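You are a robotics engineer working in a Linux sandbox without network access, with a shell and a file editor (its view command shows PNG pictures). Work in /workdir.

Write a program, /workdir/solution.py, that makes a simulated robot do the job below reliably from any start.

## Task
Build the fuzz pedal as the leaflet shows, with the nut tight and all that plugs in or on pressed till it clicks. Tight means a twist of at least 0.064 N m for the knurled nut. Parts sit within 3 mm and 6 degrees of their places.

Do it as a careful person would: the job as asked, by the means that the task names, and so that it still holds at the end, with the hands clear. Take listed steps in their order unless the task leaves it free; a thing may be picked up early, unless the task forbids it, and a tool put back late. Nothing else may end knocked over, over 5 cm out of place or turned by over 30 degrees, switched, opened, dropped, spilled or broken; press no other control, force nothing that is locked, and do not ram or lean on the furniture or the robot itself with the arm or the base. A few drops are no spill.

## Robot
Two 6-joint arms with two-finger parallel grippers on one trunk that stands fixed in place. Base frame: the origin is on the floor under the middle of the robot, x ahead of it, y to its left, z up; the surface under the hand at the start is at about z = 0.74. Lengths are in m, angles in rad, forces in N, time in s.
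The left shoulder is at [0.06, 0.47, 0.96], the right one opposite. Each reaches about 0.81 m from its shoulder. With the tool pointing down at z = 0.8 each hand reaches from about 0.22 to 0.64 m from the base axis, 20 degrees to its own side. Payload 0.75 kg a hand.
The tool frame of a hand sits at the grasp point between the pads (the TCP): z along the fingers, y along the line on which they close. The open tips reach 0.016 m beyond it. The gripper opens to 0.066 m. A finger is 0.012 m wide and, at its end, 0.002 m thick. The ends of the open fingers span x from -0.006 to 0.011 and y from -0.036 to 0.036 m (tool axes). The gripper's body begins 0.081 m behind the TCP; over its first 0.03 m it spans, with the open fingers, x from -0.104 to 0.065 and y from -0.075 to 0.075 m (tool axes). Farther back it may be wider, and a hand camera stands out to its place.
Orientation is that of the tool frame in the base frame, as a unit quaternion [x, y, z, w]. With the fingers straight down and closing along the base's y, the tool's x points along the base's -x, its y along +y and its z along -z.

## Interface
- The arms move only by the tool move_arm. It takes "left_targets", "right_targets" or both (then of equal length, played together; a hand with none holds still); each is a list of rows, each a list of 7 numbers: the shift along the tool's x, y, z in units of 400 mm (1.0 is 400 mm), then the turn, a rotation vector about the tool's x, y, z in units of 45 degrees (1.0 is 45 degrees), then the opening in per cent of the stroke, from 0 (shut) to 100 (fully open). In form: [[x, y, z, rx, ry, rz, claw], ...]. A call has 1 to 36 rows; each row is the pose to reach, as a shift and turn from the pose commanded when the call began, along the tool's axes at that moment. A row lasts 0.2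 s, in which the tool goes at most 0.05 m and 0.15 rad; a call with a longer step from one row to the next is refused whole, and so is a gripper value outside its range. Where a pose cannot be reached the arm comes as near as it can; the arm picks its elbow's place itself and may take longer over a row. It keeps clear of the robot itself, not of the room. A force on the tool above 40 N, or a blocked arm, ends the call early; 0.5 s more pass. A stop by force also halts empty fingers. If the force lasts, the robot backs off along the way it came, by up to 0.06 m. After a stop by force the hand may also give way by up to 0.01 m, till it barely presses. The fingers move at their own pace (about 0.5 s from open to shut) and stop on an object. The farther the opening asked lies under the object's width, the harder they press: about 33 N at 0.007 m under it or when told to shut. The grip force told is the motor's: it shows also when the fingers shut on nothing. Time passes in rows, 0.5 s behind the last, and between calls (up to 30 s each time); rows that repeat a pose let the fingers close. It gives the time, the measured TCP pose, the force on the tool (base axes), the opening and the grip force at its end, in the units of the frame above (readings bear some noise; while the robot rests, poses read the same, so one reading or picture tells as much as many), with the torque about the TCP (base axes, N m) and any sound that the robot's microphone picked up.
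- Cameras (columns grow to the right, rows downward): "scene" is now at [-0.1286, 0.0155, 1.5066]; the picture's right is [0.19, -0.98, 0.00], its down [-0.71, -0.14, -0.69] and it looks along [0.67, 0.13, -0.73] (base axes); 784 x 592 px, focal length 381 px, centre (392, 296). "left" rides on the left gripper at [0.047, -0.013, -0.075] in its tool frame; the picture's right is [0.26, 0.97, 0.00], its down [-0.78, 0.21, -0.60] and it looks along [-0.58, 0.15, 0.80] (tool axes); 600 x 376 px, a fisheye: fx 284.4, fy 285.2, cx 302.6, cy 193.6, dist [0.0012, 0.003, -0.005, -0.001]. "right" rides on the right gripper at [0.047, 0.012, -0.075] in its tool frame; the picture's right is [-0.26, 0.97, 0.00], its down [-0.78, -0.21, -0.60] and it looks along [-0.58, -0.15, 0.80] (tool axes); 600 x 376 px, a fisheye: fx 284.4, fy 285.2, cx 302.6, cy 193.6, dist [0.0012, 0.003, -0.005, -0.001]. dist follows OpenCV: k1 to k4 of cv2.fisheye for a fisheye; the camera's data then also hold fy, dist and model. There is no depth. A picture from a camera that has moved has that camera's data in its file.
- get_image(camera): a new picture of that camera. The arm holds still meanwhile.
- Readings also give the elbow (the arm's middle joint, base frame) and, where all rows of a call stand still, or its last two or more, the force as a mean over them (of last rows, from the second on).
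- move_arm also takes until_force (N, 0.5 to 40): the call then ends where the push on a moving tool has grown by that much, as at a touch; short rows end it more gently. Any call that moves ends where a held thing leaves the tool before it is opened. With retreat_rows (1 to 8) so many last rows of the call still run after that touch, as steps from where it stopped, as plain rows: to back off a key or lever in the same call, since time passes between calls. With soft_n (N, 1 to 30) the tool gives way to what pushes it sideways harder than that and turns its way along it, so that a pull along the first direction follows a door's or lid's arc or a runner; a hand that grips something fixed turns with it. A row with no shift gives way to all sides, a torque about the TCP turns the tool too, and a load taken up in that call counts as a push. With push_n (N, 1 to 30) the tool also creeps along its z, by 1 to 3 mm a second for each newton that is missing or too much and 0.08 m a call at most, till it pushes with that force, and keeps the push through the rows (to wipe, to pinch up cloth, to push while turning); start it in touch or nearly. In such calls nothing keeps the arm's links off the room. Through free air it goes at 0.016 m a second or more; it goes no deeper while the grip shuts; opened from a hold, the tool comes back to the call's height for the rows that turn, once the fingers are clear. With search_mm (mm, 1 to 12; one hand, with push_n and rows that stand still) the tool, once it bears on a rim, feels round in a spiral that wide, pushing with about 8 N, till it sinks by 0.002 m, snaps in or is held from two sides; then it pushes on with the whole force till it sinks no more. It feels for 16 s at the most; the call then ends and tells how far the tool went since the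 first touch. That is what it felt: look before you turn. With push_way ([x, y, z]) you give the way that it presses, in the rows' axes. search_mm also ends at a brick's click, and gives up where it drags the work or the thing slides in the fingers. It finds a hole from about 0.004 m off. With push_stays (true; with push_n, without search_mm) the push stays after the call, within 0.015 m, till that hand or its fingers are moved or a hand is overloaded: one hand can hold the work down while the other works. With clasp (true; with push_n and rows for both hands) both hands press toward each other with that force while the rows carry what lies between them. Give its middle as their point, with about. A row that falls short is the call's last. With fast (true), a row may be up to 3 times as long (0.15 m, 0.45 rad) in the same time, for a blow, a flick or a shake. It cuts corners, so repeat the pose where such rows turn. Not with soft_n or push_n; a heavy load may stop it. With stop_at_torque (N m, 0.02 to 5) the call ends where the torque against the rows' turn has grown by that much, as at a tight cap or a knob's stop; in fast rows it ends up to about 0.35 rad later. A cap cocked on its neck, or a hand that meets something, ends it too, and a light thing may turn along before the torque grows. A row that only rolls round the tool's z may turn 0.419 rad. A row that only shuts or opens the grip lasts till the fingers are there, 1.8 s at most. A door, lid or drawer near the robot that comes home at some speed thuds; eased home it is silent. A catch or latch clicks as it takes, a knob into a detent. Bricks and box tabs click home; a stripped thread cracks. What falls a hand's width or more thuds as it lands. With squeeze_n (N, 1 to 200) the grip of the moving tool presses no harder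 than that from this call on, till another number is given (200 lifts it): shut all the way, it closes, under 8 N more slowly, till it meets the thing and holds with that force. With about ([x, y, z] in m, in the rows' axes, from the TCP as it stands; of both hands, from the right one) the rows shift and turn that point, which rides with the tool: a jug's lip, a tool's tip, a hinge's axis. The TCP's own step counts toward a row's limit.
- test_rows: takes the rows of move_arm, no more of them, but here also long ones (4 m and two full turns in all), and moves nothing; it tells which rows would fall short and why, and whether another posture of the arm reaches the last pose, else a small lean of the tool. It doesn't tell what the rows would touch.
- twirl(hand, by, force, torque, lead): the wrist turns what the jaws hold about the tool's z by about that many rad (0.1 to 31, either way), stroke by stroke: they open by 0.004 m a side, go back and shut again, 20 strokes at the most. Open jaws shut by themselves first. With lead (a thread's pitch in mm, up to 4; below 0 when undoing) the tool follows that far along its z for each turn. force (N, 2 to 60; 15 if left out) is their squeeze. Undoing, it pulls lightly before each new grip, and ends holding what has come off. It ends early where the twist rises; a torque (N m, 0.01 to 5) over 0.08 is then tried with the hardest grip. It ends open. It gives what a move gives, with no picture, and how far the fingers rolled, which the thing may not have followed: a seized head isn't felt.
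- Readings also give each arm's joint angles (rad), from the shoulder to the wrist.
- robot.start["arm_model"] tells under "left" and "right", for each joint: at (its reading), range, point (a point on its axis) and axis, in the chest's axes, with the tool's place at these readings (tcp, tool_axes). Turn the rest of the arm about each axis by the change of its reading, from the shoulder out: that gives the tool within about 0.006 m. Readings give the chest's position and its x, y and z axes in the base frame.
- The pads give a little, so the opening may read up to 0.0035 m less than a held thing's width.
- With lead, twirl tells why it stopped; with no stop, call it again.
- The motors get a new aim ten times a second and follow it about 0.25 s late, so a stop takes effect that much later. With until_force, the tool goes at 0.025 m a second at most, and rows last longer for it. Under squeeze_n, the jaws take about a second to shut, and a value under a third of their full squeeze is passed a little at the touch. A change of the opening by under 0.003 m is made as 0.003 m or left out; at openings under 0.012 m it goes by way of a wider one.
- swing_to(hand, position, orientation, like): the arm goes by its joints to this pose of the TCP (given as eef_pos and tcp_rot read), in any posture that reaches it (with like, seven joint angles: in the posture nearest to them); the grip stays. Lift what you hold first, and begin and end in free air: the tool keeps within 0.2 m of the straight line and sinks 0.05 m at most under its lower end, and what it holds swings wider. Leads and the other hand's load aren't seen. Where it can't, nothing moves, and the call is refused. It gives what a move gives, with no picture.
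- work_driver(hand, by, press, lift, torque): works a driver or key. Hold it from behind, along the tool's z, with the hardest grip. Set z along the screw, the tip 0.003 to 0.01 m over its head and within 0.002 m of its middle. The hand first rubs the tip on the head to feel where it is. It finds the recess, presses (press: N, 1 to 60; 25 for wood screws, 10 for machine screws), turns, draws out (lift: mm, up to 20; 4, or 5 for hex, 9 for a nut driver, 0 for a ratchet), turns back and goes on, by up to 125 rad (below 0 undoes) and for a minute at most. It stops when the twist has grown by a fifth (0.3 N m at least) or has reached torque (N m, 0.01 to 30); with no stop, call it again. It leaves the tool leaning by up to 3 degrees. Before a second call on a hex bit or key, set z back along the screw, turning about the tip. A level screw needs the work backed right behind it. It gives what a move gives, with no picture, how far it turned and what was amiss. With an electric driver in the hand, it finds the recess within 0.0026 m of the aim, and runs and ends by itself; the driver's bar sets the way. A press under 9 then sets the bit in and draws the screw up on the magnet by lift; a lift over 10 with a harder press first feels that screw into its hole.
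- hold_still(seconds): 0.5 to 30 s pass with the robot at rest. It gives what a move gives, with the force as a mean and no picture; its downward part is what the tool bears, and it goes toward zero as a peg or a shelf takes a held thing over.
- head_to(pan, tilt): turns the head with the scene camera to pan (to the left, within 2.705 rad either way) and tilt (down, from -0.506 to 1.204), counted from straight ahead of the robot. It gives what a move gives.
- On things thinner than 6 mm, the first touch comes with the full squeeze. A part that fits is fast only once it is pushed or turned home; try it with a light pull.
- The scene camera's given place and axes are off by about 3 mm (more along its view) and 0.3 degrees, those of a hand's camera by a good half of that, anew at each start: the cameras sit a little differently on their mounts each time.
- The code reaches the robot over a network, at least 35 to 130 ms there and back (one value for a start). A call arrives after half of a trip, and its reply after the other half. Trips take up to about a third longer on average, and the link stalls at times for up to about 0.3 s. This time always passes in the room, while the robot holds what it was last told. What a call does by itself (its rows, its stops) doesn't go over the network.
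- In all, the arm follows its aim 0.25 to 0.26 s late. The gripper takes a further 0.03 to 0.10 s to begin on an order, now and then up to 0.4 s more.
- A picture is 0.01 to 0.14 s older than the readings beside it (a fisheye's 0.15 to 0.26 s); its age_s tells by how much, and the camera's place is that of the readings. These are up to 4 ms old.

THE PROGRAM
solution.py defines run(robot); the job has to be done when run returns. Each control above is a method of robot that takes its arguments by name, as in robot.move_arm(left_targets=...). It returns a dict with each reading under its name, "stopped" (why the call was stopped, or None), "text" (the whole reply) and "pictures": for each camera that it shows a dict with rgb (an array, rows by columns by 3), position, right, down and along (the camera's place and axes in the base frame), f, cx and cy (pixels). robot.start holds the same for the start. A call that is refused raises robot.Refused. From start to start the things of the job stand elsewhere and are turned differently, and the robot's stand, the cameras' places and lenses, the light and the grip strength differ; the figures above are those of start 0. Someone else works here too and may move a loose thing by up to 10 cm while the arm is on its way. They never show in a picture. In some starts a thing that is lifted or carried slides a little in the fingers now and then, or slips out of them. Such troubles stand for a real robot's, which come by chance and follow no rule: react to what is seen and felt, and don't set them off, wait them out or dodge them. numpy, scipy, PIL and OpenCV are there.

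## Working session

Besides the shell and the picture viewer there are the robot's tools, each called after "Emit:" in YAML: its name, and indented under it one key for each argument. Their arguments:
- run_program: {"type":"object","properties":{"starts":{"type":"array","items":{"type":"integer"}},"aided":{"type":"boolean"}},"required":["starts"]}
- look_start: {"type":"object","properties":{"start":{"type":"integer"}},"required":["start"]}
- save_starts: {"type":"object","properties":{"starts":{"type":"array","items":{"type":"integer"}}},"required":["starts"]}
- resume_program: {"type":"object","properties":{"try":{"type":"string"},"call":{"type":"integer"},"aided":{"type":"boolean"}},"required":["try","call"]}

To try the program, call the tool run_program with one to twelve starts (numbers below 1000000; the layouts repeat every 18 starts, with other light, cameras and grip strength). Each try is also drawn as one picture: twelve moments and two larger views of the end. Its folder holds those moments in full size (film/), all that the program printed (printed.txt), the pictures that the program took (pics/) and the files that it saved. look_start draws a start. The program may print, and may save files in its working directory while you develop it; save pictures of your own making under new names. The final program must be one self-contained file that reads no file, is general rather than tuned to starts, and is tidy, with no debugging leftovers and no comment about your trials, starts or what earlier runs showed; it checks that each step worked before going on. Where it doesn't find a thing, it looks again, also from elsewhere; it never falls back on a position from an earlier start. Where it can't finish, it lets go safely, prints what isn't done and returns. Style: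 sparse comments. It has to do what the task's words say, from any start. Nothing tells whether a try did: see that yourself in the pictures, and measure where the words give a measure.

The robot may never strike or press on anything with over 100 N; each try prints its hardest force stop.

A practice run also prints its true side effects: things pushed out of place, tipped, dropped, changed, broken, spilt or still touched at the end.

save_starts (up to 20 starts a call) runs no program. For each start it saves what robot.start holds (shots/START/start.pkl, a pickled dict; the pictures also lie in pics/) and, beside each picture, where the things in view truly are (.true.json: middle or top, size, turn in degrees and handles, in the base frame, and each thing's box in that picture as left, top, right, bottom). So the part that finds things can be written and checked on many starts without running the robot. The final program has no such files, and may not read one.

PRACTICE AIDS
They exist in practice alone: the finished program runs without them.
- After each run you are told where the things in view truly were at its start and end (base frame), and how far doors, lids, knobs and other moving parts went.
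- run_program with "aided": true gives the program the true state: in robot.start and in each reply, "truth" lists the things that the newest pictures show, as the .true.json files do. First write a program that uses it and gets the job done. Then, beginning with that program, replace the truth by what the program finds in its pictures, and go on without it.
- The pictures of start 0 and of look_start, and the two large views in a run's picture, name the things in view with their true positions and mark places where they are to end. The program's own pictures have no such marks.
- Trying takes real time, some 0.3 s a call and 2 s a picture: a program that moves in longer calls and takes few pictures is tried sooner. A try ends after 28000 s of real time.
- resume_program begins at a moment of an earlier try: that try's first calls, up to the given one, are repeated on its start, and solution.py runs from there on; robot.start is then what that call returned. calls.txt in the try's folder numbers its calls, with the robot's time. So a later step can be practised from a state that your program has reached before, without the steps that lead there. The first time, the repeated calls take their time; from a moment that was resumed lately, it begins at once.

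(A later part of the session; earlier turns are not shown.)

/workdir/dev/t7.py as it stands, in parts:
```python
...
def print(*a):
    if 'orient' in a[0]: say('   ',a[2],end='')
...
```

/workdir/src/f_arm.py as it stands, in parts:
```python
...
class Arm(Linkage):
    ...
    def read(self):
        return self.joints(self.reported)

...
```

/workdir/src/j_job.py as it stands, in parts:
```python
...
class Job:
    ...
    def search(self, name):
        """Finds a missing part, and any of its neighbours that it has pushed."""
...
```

```bash
cd /workdir && cat > dev/en.py <<'E'
import re,sys,glob,numpy as np
np.set_printoptions(precision=1,suppress=True,sign=' ',floatmode='fixed')
kind=sys.argv[1]; rows=[]
vec=lambda s:np.array(re.search(r'\[([^\]]*)\]',s).group(1).split(),float)
for d in sorted(sum((glob.glob(f'runs/{r}_start*') for r in sys.argv[2:]),[])):
    t=open(d+'/log.txt').read()
    for sec in t.split('===== ')[1:]:
        name=sec.split('\n')[0]
        if not name.endswith(kind): continue
        hand=re.findall(r'take (\w+)',sec)[-1][0]
        for k,att in enumerate(sec.split('ABOVE')[1:]):
            L=att.split('\n'); a=vec(L[0]); ev=[]; pop=False; first=None
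            for l in L[1:]:
                if l.startswith('ENTER'):
                    m=vec(l); m[2]-=float(l.split()[1]); ev.append(str(m))
                    if first is None: first=m
                elif l.startswith('FEEL'): ev.append('F'+str(vec(l)))
                elif l.startswith('PRESS'): ev.append('p'+str(vec(l)))
                elif 'heard' in l: ev.append(l.split('heard: ')[1].split('|')[0].strip().upper())
                elif not l.startswith('   ['): break
            rows.append((np.hypot(*a[:2]),d[5:8]+d[14:],name[0],hand,k,a,ev,first))
rows.sort(key=lambda r:r[0])
if len(rows)<90:
    for r in rows: print(r[1].ljust(6),*r[2:5],r[5],*r[6])
E
python3 dev/en.py cap 061 062 064 066 068 | cut -c1-200
```

```text
06194  c r 1 [ 0.0  0.1  7.6] [-0.5 -0.4  3.7] POP F[-0.3 -1.3  4.5]
068142 c r 1 [-0.0  0.1  7.4] [-0.4  0.4  1.6] [-0.3  0.2  1.9] p[-0.4  0.0  0.9] p[-0.5 -0.1  0.7] SNAP p[ 0.1 -0.3 -0.0] POP
062120 c r 0 [-0.2  0.0  8.9] [ 0.3  0.0  2.5] [ 0.4  0.2  5.4] p[-0.5 -0.2  1.1] p[-0.5  0.1 -1.1] p[-0.4 -0.8 -6.4]
064137 c l 0 [ 0.1 -0.2  8.8] [ 0.5 -0.5  4.2]
06189  c r 0 [ 0.1  0.2  7.0] POP [ 0.2  1.5  2.1] [ 0.3  2.0  4.7] p[ 0.0  0.7  2.9] SNAP, SNAP p[-0.4 -0.3  1.5]
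06192  c l 1 [ 0.2 -0.2  7.3] [-0.3  0.3  0.3] POP [ 0.9 -0.3  2.7] p[ 0.5  0.0  1.3] SNAP, SNAP p[ 0.2  0.2  0.4]
066115 c r 1 [-0.2  0.2  7.3] [ 0.6  1.4  4.9] POP F[ 1.0  3.1  4.6]
064132 c l 0 [-0.3  0.1  7.6] [ 0.4 -0.9  2.6] [ 1.0 -1.6  3.1] p[ 1.1 -1.8  1.9] SNAP p[ 0.8 -1.6  0.8]
06186  c r 0 [ 0.3 -0.1  7.3] [-0.1  0.4 -0.3] [ 0.3  0.7  2.3] p[ 0.3  0.7  0.9] SNAP p[ 0.2  0.1 -0.2]
068144 c r 0 [ 0.3  0.1  9.6] [ 0.2  0.3  2.5] [ 0.5  1.0  4.6] p[-0.2  0.3  0.2] SNAP p[-0.3 -0.0 -1.4]
062119 c l 0 [ 0.3  0.1  7.9] [ 1.2  0.3  4.2]
066118 c r 0 [-0.1  0.3  8.2] [-0.1  0.2  1.7] [ 0.1  0.1  2.1] p[ 0.2 -0.1  1.0] p[-0.3 -0.5 -1.1] p[-1.3 -1.2 -9.7]
068149 c r 0 [ 0.2  0.2  8.8] [ 0.6  0.7  1.7] [ 0.7  1.0  4.9] p[ 0.1  0.1  0.3] SNAP p[ 0.2  0.2 -0.4]
066112 c r 0 [-0.4 -0.2  7.2] POP [ 0.6  2.6  1.2] [ 0.4  3.1  4.1] p[-1.6  4.0  1.9] SNAP p[-2.4  3.9  1.2] p[-4.0  3.4 -7.3]
064131 c r 0 [  0.3   0.3  10.9] [ 1.3  1.2  3.3]
06187  c r 0 [-0.4 -0.1  7.5] [-0.1  0.2  0.5] [ 0.2  0.4  3.7] p[-0.3 -0.1  0.0] SNAP p[-0.1 -0.1 -1.8]
064136 c r 0 [-0.2 -0.4  7.7] [-0.3 -0.0  0.9] [-0.3  0.1  4.3] p[-0.9 -0.2  0.6] p[-0.9 -0.2  0.3] SNAP p[-0.6 -0.2 -1.1]
064128 c l 0 [ 0.1  0.5  7.7] [ 0.2  0.3  3.3]
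062124 c r 0 [-0.2  0.4  8.8] [ 0.4  0.2  1.1] [ 0.4  0.3  4.5] p[ 0.3  0.2  3.3] p[-0.7 -0.9 -0.6] SNAP p[-0.5 -0.8 -1.8]
068142 c r 0 [ 0.2  0.4  8.3] [ 1.5  0.6  3.9]
068146 c l 0 [ 0.2 -0.5  7.4] [ 0.7 -1.2  3.8]
062122 c r 0 [ 0.0 -0.5  7.2] [ 0.7  0.3  3.1]
06298  c r 0 [ 0.1 -0.6  7.4] [-0.7 -1.0  1.0] [-0.7 -0.2  1.0] p[-0.5 -0.1 -0.3] SNAP p[-0.2 -0.2 -1.3] POP SNAP
06296  c l 0 [ 0.1 -0.6  8.8] [ 0.3 -0.2  0.2] [ 0.8 -0.7  3.5] p[ 0.6 -0.6  2.2] SNAP p[ 0.3 -0.5  1.0]
068140 c r 0 [-0.2 -0.5  7.0] [ 0.9  1.0  2.4] [ 1.0  0.9  5.7] p[ 1.0  0.1  3.0] p[-0.3 -0.8 -2.5] SNAP p[-1.0 -0.6 -8.1] POP
06188  c r 0 [-0.4  0.4  7.8] [ 0.6  0.1  0.5] [ 1.3  0.2  3.4] p[ 1.4  0.1  2.1] SNAP p[ 0.8 -0.6  0.9]
068147 c r 0 [-0.5  0.4  9.0] [-0.7 -0.4  4.8]
062121 c r 0 [ 0.1  0.6  8.2] [-0.0 -0.9  0.2] [ 0.0 -0.3  1.8] p[ 0.1 -0.4  0.5] p[-0.4 -0.1 -0.5] p[-1.7 -0.3 -6.6]
06194  c r 0 [-0.2  0.6 10.1] [-0.1  0.8  3.3]
062125 c r 1 [ 0.6  0.2  8.0] [ 0.5  0.7  1.2] [ 0.8  1.2  4.1] p[ 0.5  0.9  2.6] SNAP p[ 0.3  0.3  1.1]
062125 c r 0 [ 0.5  0.5  9.1] [ 0.5  1.1  3.3]
06184  c r 0 [ 0.2  0.6  7.7] [ 0.3  0.2  2.8] [ 0.4  0.3  6.2] p[-0.4 -0.8  1.2] SNAP p[-0.3 -0.9 -0.9]
068148 c r 0 [-0.1  0.7  6.6] [ 0.1  0.7  3.8]
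068139 c r 0 [ 0.6 -0.4  8.1] [-0.5 -0.0  0.0] POP [ 1.2  0.9  2.2] p[-0.1  0.6  0.5] SNAP, SNAP p[-0.5 -0.0 -0.6]
068141 c r 0 [ 0.0 -0.7  7.7] [ 0.4  0.2  0.0] [ 0.4  0.3  2.0] p[ 0.5  0.4  0.8] p[ 0.3  0.2  0.0] SNAP p[-0.2 -0.5 -3.8]
064131 c r 1 [ 0.2  0.7  7.1] [-0.3  0.9  2.2] [-0.2  0.9  5.6] p[-0.6 -0.1  0.2] p[-0.4 -0.1 -0.7] SNAP p[-0.1 -1.4 -5.4]
064128 c l 1 [ 0.7 -0.1  6.9] [ 0.2 -0.1  2.9] [ 0.2 -1.1  5.1] p[-0.4  0.0  1.4] p[-0.4  0.7 -0.7] p[-0.6  2.2 -6.8]
06190  c r 0 [-0.5 -0.6  6.4] POP [ 1.0  1.4  2.6] [ 1.4  3.0  6.2] SNAP p[ 1.1  2.0  3.3] SNAP p[ 0.5  0.5 -0.8]
06185  c r 0 [ 0.5 -0.6  8.1] [-1.0 -1.2 -0.3] [-0.6 -0.4  1.1] POP p[-0.5 -0.4 -0.7] SNAP, SNAP p[-1.1 -0.9 -1.9]
064137 c l 1 [ 0.5 -0.6  7.3] [ 0.4 -0.4  3.4] F[-0.9  0.4  3.2] p[-1.4  0.3  2.0] p[-1.9  0.7 -0.0] SNAP p[-3.9  1.1 -7.2]
068148 c r 1 [-0.4 -0.7  6.6] POP [-0.3 -0.4  0.6] [ 0.3  0.7  3.9] p[-0.1  0.2  2.1] SNAP, SNAP p[-0.3  0.7  1.3]
06194  c r 2 [-0.6 -0.6  7.6] [-1.0 -0.2  1.4] [-0.8 -0.3  4.0] p[-0.7 -0.7  1.7] p[-0.8 -0.7  1.2] SNAP p[-1.0 -0.8  0.7] POP SNAP
06191  c r 0 [-0.7  0.5  8.8] [ 0.0  0.7  2.1] [ 0.1  0.8  5.4] p[-0.5 -0.1  1.3] SNAP p[-0.3  0.2 -0.1]
066109 c r 0 [-0.8 -0.2  7.6] [ 0.5 -0.2  0.8] [ 0.7  0.0  2.6] p[ 0.6  0.0  1.2] p[ 0.0 -0.1 -0.1] SNAP p[-1.1 -0.4 -6.7]
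062100 c r 0 [-0.3  0.9  8.8] [ 0.1 -1.1  2.4] [ 0.4 -0.2  2.9] p[ 0.5 -0.2  1.6] p[-0.2 -1.3 -1.1] p[-0.5 -3.4 -6.8]
066111 c r 0 [-0.3 -0.9  7.3] [-0.1 -0.1 -0.2] [ 0.4  0.3  1.9] p[ 0.5  0.5  0.7] SNAP p[ 0.3  0.2 -0.3]
066107 c r 0 [ 0.2  0.9  8.2] [-0.1  0.9  1.1] [ 0.3  1.1  4.3] p[ 0.2  1.1  3.1] SNAP p[ 0.0  0.8  1.7]
066110 c l 0 [ 0.5 -0.8  8.3] [ 0.7 -0.5  2.7] [ 0.7 -0.7  5.8] p[-0.4  0.6  1.2] SNAP p[-0.4  0.1 -0.1]
064127 c r 0 [  0.7   0.7  19.9] [ 0.2 -0.9  0.1] [ 0.6 -0.4  3.6] p[ 0.6 -0.2  2.0] SNAP p[ 0.2 -0.8  0.9]
066108 c r 0 [ 0.1  1.0  8.5] [ 0.2  1.1  2.6] [ 1.1  2.4  4.8] p[ 1.1  2.9  1.7] p[ 0.7  0.9 -3.5]
062119 c l 1 [-0.4  1.0  6.7] [-0.9 -0.2  0.7] [-0.3 -0.7  3.6] p[-0.2 -1.1  1.9] SNAP p[-0.7 -1.1  0.3]
068147 c r 1 [  0.1   1.1  10.1] [ 0.0  1.3  4.5] F[-0.2 -1.0  3.6] p[-0.7 -1.4  2.3] SNAP p[-0.4 -1.7  0.9]
066115 c r 0 [ 0.6  0.9  8.8] [ 0.2  0.6  3.2]
064129 c r 0 [-0.4 -1.0  7.4] [ 0.1  0.1  1.3] [ 0.2  0.5  2.3] p[ 0.1  0.5  0.3] SNAP p[-0.0  0.3 -0.4] POP
066116 c r 0 [ 1.1  0.3  8.8] [ 1.2  0.1  1.3] [ 0.7  0.8  2.0] p[ 0.8  0.7  0.7] SNAP p[ 0.8  0.3 -0.4]
068146 c l 1 [-0.7 -0.9  7.0] [-0.2 -0.2  3.0] F[-0.4  0.8  1.8] p[-0.4  0.8  1.2] SNAP p[-0.6  1.1 -0.5]
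064134 c r 0 [-0.6 -1.0  7.1] [-0.1 -0.5 -0.2] [ 0.2  0.2  1.4] p[ 0.1  0.1 -0.0] SNAP p[ 0.1 -0.3 -1.3]
068138 c r 0 [ 0.5  1.1  8.5] [-0.0 -0.3  2.3] [-0.0  1.1  4.9] p[-0.4 -1.0  0.3] SNAP p[-0.1 -1.4 -2.7]
064133 c r 0 [-0.8 -0.9  6.7] [-0.5 -0.5  0.1] [-0.3 -0.2  3.3] p[-0.6 -0.6  0.8] SNAP p[-0.4 -0.4  0.0]
06195  c r 0 [-0.5  1.1  8.7] [-0.6 -0.4  0.5] [-0.2 -0.2  2.2] p[-0.2 -0.1  0.9] p[-0.6 -1.1 -1.6] p[-1.0 -3.2 -6.8] POP
06193  c r 0 [-0.5  1.1  9.1] [-0.4  0.3  1.0] POP [ 0.3  1.3  4.6] p[ 0.2 -0.2  1.2] SNAP, SNAP p[-0.7 -0.7 -0.9]
068145 c r 0 [ 0.0 -1.2  7.0] [ 0.2 -0.8  0.3] [ 0.5 -0.3  3.6] p[ 0.5 -0.4  2.4] SNAP p[-0.1 -0.6  1.2]
066115 c r 2 [-0.2 -1.2  6.3] [ 0.5  0.3  1.4] [ 0.4  0.7  4.2] p[ 0.3  0.2  1.8] SNAP p[ 0.5  0.4  1.0]
068143 c r 0 [-0.8  0.9  7.8] [ 0.3  1.3  2.8] [ 0.5  2.0  5.2] p[ 0.1  0.8  2.6] SNAP p[ 0.3  0.2 -0.1]
06192  c l 0 [ 0.5 -1.2  9.1] [ 0.6 -2.2  3.7]
066113 c r 0 [ 0.5  1.2  9.5] [-0.2 -0.5  0.1] [-0.2 -0.3  1.6] p[-0.1 -0.2  0.3] p[-0.1 -0.5 -1.7] POP p[-0.3 -3.0 -9.1]
062123 c r 0 [ 0.2  1.3  8.5] [ 0.5  1.6  1.4] [ 0.6  1.6  4.7] p[ 0.5  1.5  3.6] SNAP p[ 0.5  1.9  2.4]
06297  c r 0 [ 1.3  0.1  7.7] [ 0.3 -0.1  1.9] [ 0.2 -0.1  5.1] p[-0.1 -1.2  0.5] SNAP p[-0.1 -1.0 -1.0]
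066117 c r 0 [-1.1 -0.8  7.0] [-0.2  0.9  2.9] [-0.1  1.2  6.2] POP p[-0.6  0.4  2.3] SNAP p[-0.5  0.6  2.1] SNAP p[-0.4  0.7  0.8]
064135 c r 0 [ 1.0  0.9  9.4] [-1.0  0.3  0.2] [-0.8  0.9  3.4] p[-1.2  0.5  2.0] SNAP p[-1.0  0.5  0.8]
062122 c r 1 [-0.7 -1.2  6.0] [-0.1  0.0  0.6] [-0.5  0.2  2.0] p[-0.7  0.1  0.6] SNAP p[-0.5 -0.0 -0.5]
06299  c r 0 [ 1.1 -0.9  8.3] [-0.6  0.2 -0.0] [ 0.0  0.6  3.2] p[ 0.1  0.6  1.8] p[-0.2  0.3 -0.4] p[-0.6  0.1 -6.1]
```

```bash
cd /workdir && ls && ls src dev && wc -l src/*.py && cat src/f_arm.py
```

```text
__pycache__
cache
dev
pics
runs
shots
solution.py
src
src_bak1
src_bak10
src_bak2
src_bak3
src_bak4
src_bak5
src_bak6
src_bak7
src_bak8
src_bak9
src_old1
start0
dev:
L.py
L2.py
at.py
ba.py
bl.npy
bl.py
bl2.py
bm.py
build.sh
cal.py
cal0.pkl
cal1.pkl
cal2.py
cam.py
cover.py
d1.py
d2.py
d3.py
d4.py
d5.py
d6.py
dbg1.py
dbg2.py
ds.py
ds2.py
ds3.py
e1.py
e2.py
e3.py
e4.py
e5.py
e6.py
e7.py
en.py
exp1.py
film.py
final.py
final_v1.py
fing.py
fr.py
fr2.py
full.py
h2.py
h3.py
h4.py
harness.py
heights.py
ident.py
jk.py
k.py
kin.py
kn.py
lay.py
lg.sh
lib.py
mem.py
mkbench.py
n2.py
notes.py
nutlib.py
p1.py
par.sh
pics.py
pl.py
pm.py
pops.py
pops2.py
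ptr.py
q.py
q2.py
raw.py
rect.py
rs.sh
sag.py
shape.py
sk.py
sm.py
sol_048.py
st.py
st2.py
stf.py
sub.py
t1.py
t10.py
t11.py
t12.py
t2.py
t3.py
t4.py
t5.py
t6.py
t7.py
t8.py
t9.py
tplan.py
tr.py
ts.py
ts2.py
tsurvey.py
x1.py
x10.py
x11.py
x12.py
x13.py
x14.py
x2.py
x3.py
x4.py
x5.py
x6.py
x7.py
x8.py
x9.py
xlib.py
yw.py
yw2.py
zoom.py

src:
a_geom.py
b_model.py
c_parts.py
d_vision.py
e_fit.py
f_arm.py
g_find.py
h_plan.py
i_moves.py
j_job.py
   114 src/a_geom.py
   175 src/b_model.py
   185 src/c_parts.py
   198 src/d_vision.py
   101 src/e_fit.py
   253 src/f_arm.py
   416 src/g_find.py
   112 src/h_plan.py
   298 src/i_moves.py
   706 src/j_job.py
  2558 total


# ---------------------------------------------------------------- arms

UPPER_ARM, UPPER_ARM_BEND, FOREARM, HAND_LENGTH = hypot(0.05955, 0.3), atan2(0.05955, 0.3), 0.3, 0.1997
WRIST_TO_TOOL = np.array([[0, 0, 1.0], [0, 1, 0], [-1, 0, 0]])
JOINT_LOW = np.array([-3.0, -1.7, 0.42, -2.2, 0.2, -2.95])
JOINT_HIGH = np.array([3.0, 1.17, 2.9, 2.2, 2.1, 2.95])
DOWN = np.diag([-1.0, 1, -1])
STROKE, LIGHT, FIRM = 0.066, 2, 200
STIFFNESS = np.array([43, 265, 227, 26, 90, 10])


class Trouble(Exception):
    """Something did not go as planned."""


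class Slid(Trouble):
    """The load no longer sits as it was gripped."""


class Stuck(Exception):
    """The job cannot go on."""


class Linkage:
    """An arm's kinematics, and what is known of the errors in its readings."""

    def __init__(self, hand, mount):
        self.hand, self.side = hand, 1 if hand == "right" else -1
        self.shoulder = np.array([0.06, -0.47 * self.side, 0.96])
        self.mount, self.offsets, self.balance = mount, np.zeros(6), np.ones(3)

    def shift(self, step):
        self.offsets = self.offsets + step

    def forward(self, q):
        R = rot_z(self.side * q[0]) @ rot_y(q[1])
        p = self.shoulder + R @ [0.05955, 0, 0.3]
        R = R @ rot_y(q[2] - pi / 2)
        p = p + R[:, 0] * FOREARM
        R = R @ rot_x(self.side * q[3]) @ rot_y(q[4]) @ rot_x(self.side * q[5])
        return pose(p + R[:, 0] * HAND_LENGTH, R @ WRIST_TO_TOOL)

    def joints(self, T):
        """The joint angles for a tool pose, or for each of a list of them."""
        T = np.asarray(T)
        x, y, z = (T[..., :3, 3] - T[..., :3, 2] * HAND_LENGTH - self.shoulder).T
        span = np.clip(np.sqrt(x * x + y * y + z * z), 0.05, UPPER_ARM + FOREARM - 1e-6)
        lift = np.arctan2(np.hypot(x, y), z) - np.arccos((UPPER_ARM ** 2 + span ** 2 - FOREARM ** 2) / (2 * UPPER_ARM * span))
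        bend = np.arccos((span ** 2 - UPPER_ARM ** 2 - FOREARM ** 2) / (2 * UPPER_ARM * FOREARM))
        turn = np.arctan2(y, x)
        forearm = Rotation.from_euler("ZY", np.array([turn, lift + bend - pi / 2]).T)
        W = (forearm.inv().as_matrix() @ T[..., :3, :3] @ WRIST_TO_TOOL.T).T
        return np.array([self.side * turn, lift - UPPER_ARM_BEND, bend + UPPER_ARM_BEND,
                         self.side * np.arctan2(W[0, 1], -W[0, 2]), np.arctan2(np.hypot(W[0, 1], W[0, 2]), W[0, 0]),
                         self.side * np.arctan2(W[1, 0], W[2, 0])]).T

    def leeway(self, T):
        """How far the joints are from their limits at a pose; below zero it is out of reach."""
        q = self.joints(T) - self.offsets
        return np.minimum(q - JOINT_LOW, JOINT_HIGH - q).min(-1)

    def jacobian(self, q, rider=np.eye(4)):
        T = self.forward(q) @ rider
        return np.array([offset(self.forward(q + d * 1e-6) @ rider, T) * 1e6 for d in np.eye(6)]).T

    def route(self, start, end):
        """Tool poses on the way between two, by the joints; what the hand holds is kept level if they allow it."""
        poses = [self.forward(q) for q in np.linspace(self.joints(start), self.joints(end), 40)]
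        ups = [P[:3, :3] @ up for P, up in zip(poses, np.linspace(start[2, :3], end[2, :3], 40))]
        level = [pose(P[:3, 3], uprighting(up) @ P[:3, :3]) for P, up in zip(poses, ups)]
        smooth = np.abs(np.diff(self.joints(level), axis=0)).max() < 0.2
        return level if smooth and self.leeway(level).min() >= min(self.leeway([start, end]).min() - 0.01, 0) else poses

    def camera(self, read):
        return self.forward(read + self.offsets) @ self.mount

    def view(self, picture, read, gap):
        view = View(picture, self.balance)
        view.arm, view.read, view.gap = self, read, gap
        self.refresh(view)
        return view

    def refresh(self, view):
        view.T, view.balance = self.camera(view.read), np.float32(self.balance)
        view.riders = [finger.at(inv(self.mount) @ finger.T) for finger in fingers(view.gap)]


def hull_points():
    def rings(low, high, shares, across):
        u, v = np.meshgrid(np.linspace(0, 1, across[0]), np.linspace(0, 1, across[1]))
        mix = np.stack([(1 - u) * (1 - v), u * (1 - v), u * v, (1 - u) * v], -1).reshape(-1, 4)
        return np.vstack([mix @ (low + (high - low) * share) for share in shares])

    blade = rings(*np.split(FINGERS[1].prisms[0].points, 2), np.linspace(0, 1, 14) ** 1.5, (5, 2))
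    carrier = rings(*np.split(box(3, 17, -50, -81, 52, 22, "finger").points, 2), (0, 1), (5, 2))
    face = grid(np.linspace(-104, 65, 12), np.linspace(-75, 75, 11), [-81]) * MM
    face = face[np.abs(face[:, 1]) < np.interp(face[:, 0], [-0.104, -0.042, 0.037, 0.065], [0.036, 0.076, 0.076, 0.046])]
    rim = face[ConvexHull(face[:, :2]).vertices]
    wrist = [rot_z(a * DEG) @ [0.055, 0, z] for a in range(0, 360, 45) for z in (-0.14, -0.17, -0.2)]
    return np.vstack([blade, carrier]), face, np.vstack([rim, rim - [0, 0, 0.03], wrist, [[-0.11, 0, -0.13]]])


FINGER_HULL, PALM_HULL, WRIST_HULL = hull_points()


def hull(gap):
    """Points on the outside of a hand, in its tool frame."""
    return np.vstack([(FINGER_HULL + [0, gap / 2, 0]) * [1, s, 1] for s in (-1, 1)] + [PALM_HULL, WRIST_HULL])


class Arm(Linkage):
    """Drives one arm, leaning against each joint's friction and learning how far it droops."""

    def __init__(self, robot, hand, readings, sounds):
        self.robot, self.hand, self.readings, self.sounds = robot, hand, readings, sounds
        super().__init__(hand, inv(self.reported) @ View(readings["pictures"][hand]).T)
        self.aim, self.aim_known = self.read, False
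        self.droop, self.lean = np.zeros(6), np.zeros(6)
        self.opening, self.load = STROKE, None

    def reading(self, name):
        return np.array(self.readings[f"{self.hand}_{name}"], float)

    @property
    def reported(self):
        return pose(self.reading("eef_pos"), Rotation.from_quat(self.reading("tcp_rot")).as_matrix())

    @property
    def read(self):
        return self.joints(self.reported)

    @property
    def tool(self):
        return self.forward(self.read + self.offsets)

    @property
    def gap(self):
        return float(self.reading("finger_gap"))

    def call(self, name, **arguments):
        try:
            reply = getattr(self.robot, name)(**arguments)
        except self.robot.Refused as refusal:
            raise Trouble(f"{name} was refused ({refusal})") from refusal
        self.readings.update(reply)
        self.sounds += re.findall(r"\w+", " ".join(re.findall(r"heard:(.*)", reply["text"])))
        return reply

    def send(self, aims, **options):
        """Plays joint aims as rows."""
        rows, aims = [], np.clip(aims, JOINT_LOW - 0.1, JOINT_HIGH + 0.045)
        for before, after in zip([self.aim, *aims], aims):
            poses = [self.forward(q) for q in np.linspace(before, after, 5)]
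            step = 4 * np.linalg.norm([offset(a, b).reshape(2, 3) for a, b in zip(poses[1:], poses)], axis=2).max(0)
            count = int(max(step / [0.046, 0.14])) + 1
            rows += list(np.linspace(before, after, count + 1)[1:])
        for part in np.array_split(np.array(rows), (len(rows) + 35) // 36):
            start = inv(self.forward(self.aim))
            steps = [offset(start @ self.forward(aim), np.eye(4)) / np.repeat([0.4, pi / 4], 3) for aim in part]
            targets = [[*step.tolist(), 100 * self.opening / STROKE] for step in steps]
            reply = self.call("move_arm", **{f"{self.hand}_targets": targets}, **options)
            self.aim = part[-1]
            if reply["stopped"] or "out of reach" in reply["text"]:
                self.aim, self.aim_known = self.read, False
                raise Trouble(reply["stopped"] or "a pose was out of reach")

    def aim_for(self, q, step):
        self.lean = np.clip(self.lean + step / 0.001, -1, 1)
        return q - self.offsets + self.droop + self.lean * np.array([5.3, 8.5 + 8.5 * abs(q[1]), 7.5, 3, 2, 4.5]) * 1e-3

    def paced(self, path, stride):
        """Rows along a path of joint angles that start and end gently."""
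        poses = [self.forward(q) for q in path]
        steps = np.array([offset(a, b) for a, b in zip(poses[1:], poses)])
        costs = np.maximum(np.linalg.norm(steps[:, :3], axis=1) / stride, np.linalg.norm(steps[:, 3:], axis=1) / 0.12)
        costs = np.r_[0, np.cumsum(costs + 1e-9)]
        count = int(costs[-1] + 1.7)
        marks = np.minimum((np.arange(count) + 0.5) / max(count - 1, 0.5), 1) * costs[-1]
        return list(np.array([np.interp(marks, costs, joint) for joint in np.transpose(path)]).T)

    def straight(self, start, end):
        return self.joints([nudge(start, offset(end, start) * share) for share in np.linspace(0, 1, 9)])

    def follow(self, rows, learn=0.8):
        aims = [self.aim_for(q, q - before) for before, q in zip([self.read + self.offsets] + rows, rows)]
        self.send(aims + aims[-1:])
        miss = (rows[-1] - self.offsets - self.read) * (np.abs(self.lean) > 0.9)
        self.droop = np.clip(self.droop + learn * miss * [1, 1, 1, 0.75, 0.6, 0.75], -0.05, 0.05)

    def line(self, T, stride=0.025, learn=0.8):
        self.follow(self.paced(self.straight(self.tool, T), stride), learn)

    def descend(self, T, heights):
        """Comes down over T in small steps, each of which trims the last one's miss; gives the miss sideways."""
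        for height in heights:
            self.line(raised(T, height), 0.004, 0.4)
        return np.linalg.norm(self.miss(T)[:2])

    def anchor(self):
        """Makes the robot's command equal to the aim again."""
        T = self.forward(self.aim)
        with suppress(Trouble):
            self.call("swing_to", hand=self.hand, position=T[:3, 3].tolist(),
                      orientation=Rotation.from_matrix(T[:3, :3]).as_quat().tolist(), like=self.reading("joint angles").tolist())
            self.aim_known = True

    def feel(self):
        """Feels round in a small spiral for the hole that the load has missed."""
        self.call("move_arm", **{f"{self.hand}_targets": [[0] * 7] * 3}, push_n=6, search_mm=2.5,
                  push_way=(-self.tool[2, :3]).tolist())
        self.aim, self.aim_known, self.lean = self.read + self.droop, False, np.zeros(6)
        self.anchor()

    def miss(self, T):
        """From the fingertips to where they would be at T."""
        return apply(T, FINGERTIP) - apply(self.tool, FINGERTIP)

    def press(self, force):
        """Aims the joints so that the fingertips push straight down from where they are."""
        q = self.read + self.offsets
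        give = -force * self.jacobian(q, pose(FINGERTIP))[2] / STIFFNESS
        self.lean = np.zeros(6)
        aim = self.aim_for(q, give * [0, 1, 1, 0, 0, 0]) + give
        self.send([*np.linspace(self.aim, aim, 5)[1:], aim])

    def relax(self):
        """Stops pushing, where the hand is."""
        self.lean = np.zeros(6)
        with suppress(Trouble):
            self.send([self.read + self.droop] * 2)

    def grip(self, opening, squeeze=FIRM):
        self.opening = min(opening, STROKE)
        for _ in range(3):
            with suppress(Trouble):
                return self.send([self.aim] * 2, squeeze_n=squeeze)

    def roll(self, angle, pivot):
        """Turns clockwise about a point of the tool, by the wrist alone; gives the twist that this takes."""
        start, aims = self.read + self.offsets, []
        centre = apply(self.forward(start), pivot)
        for share in np.linspace(0, 1, int(abs(angle) / 0.13) + 2)[1:]:
            q = start + np.eye(6)[5] * self.side * angle * share
            q[3:5] += np.linalg.solve(self.jacobian(q, pose(pivot))[:2, 3:5], (centre - apply(self.forward(q), pivot))[:2])
            aims.append(self.aim + q - start)
        self.send(aims + aims[-1:])
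        return -self.reading("moment") @ self.tool[:3, 2]

    def look(self):
        return self.view(self.call("get_image", camera=self.hand)["pictures"][self.hand], self.read, self.gap)
```

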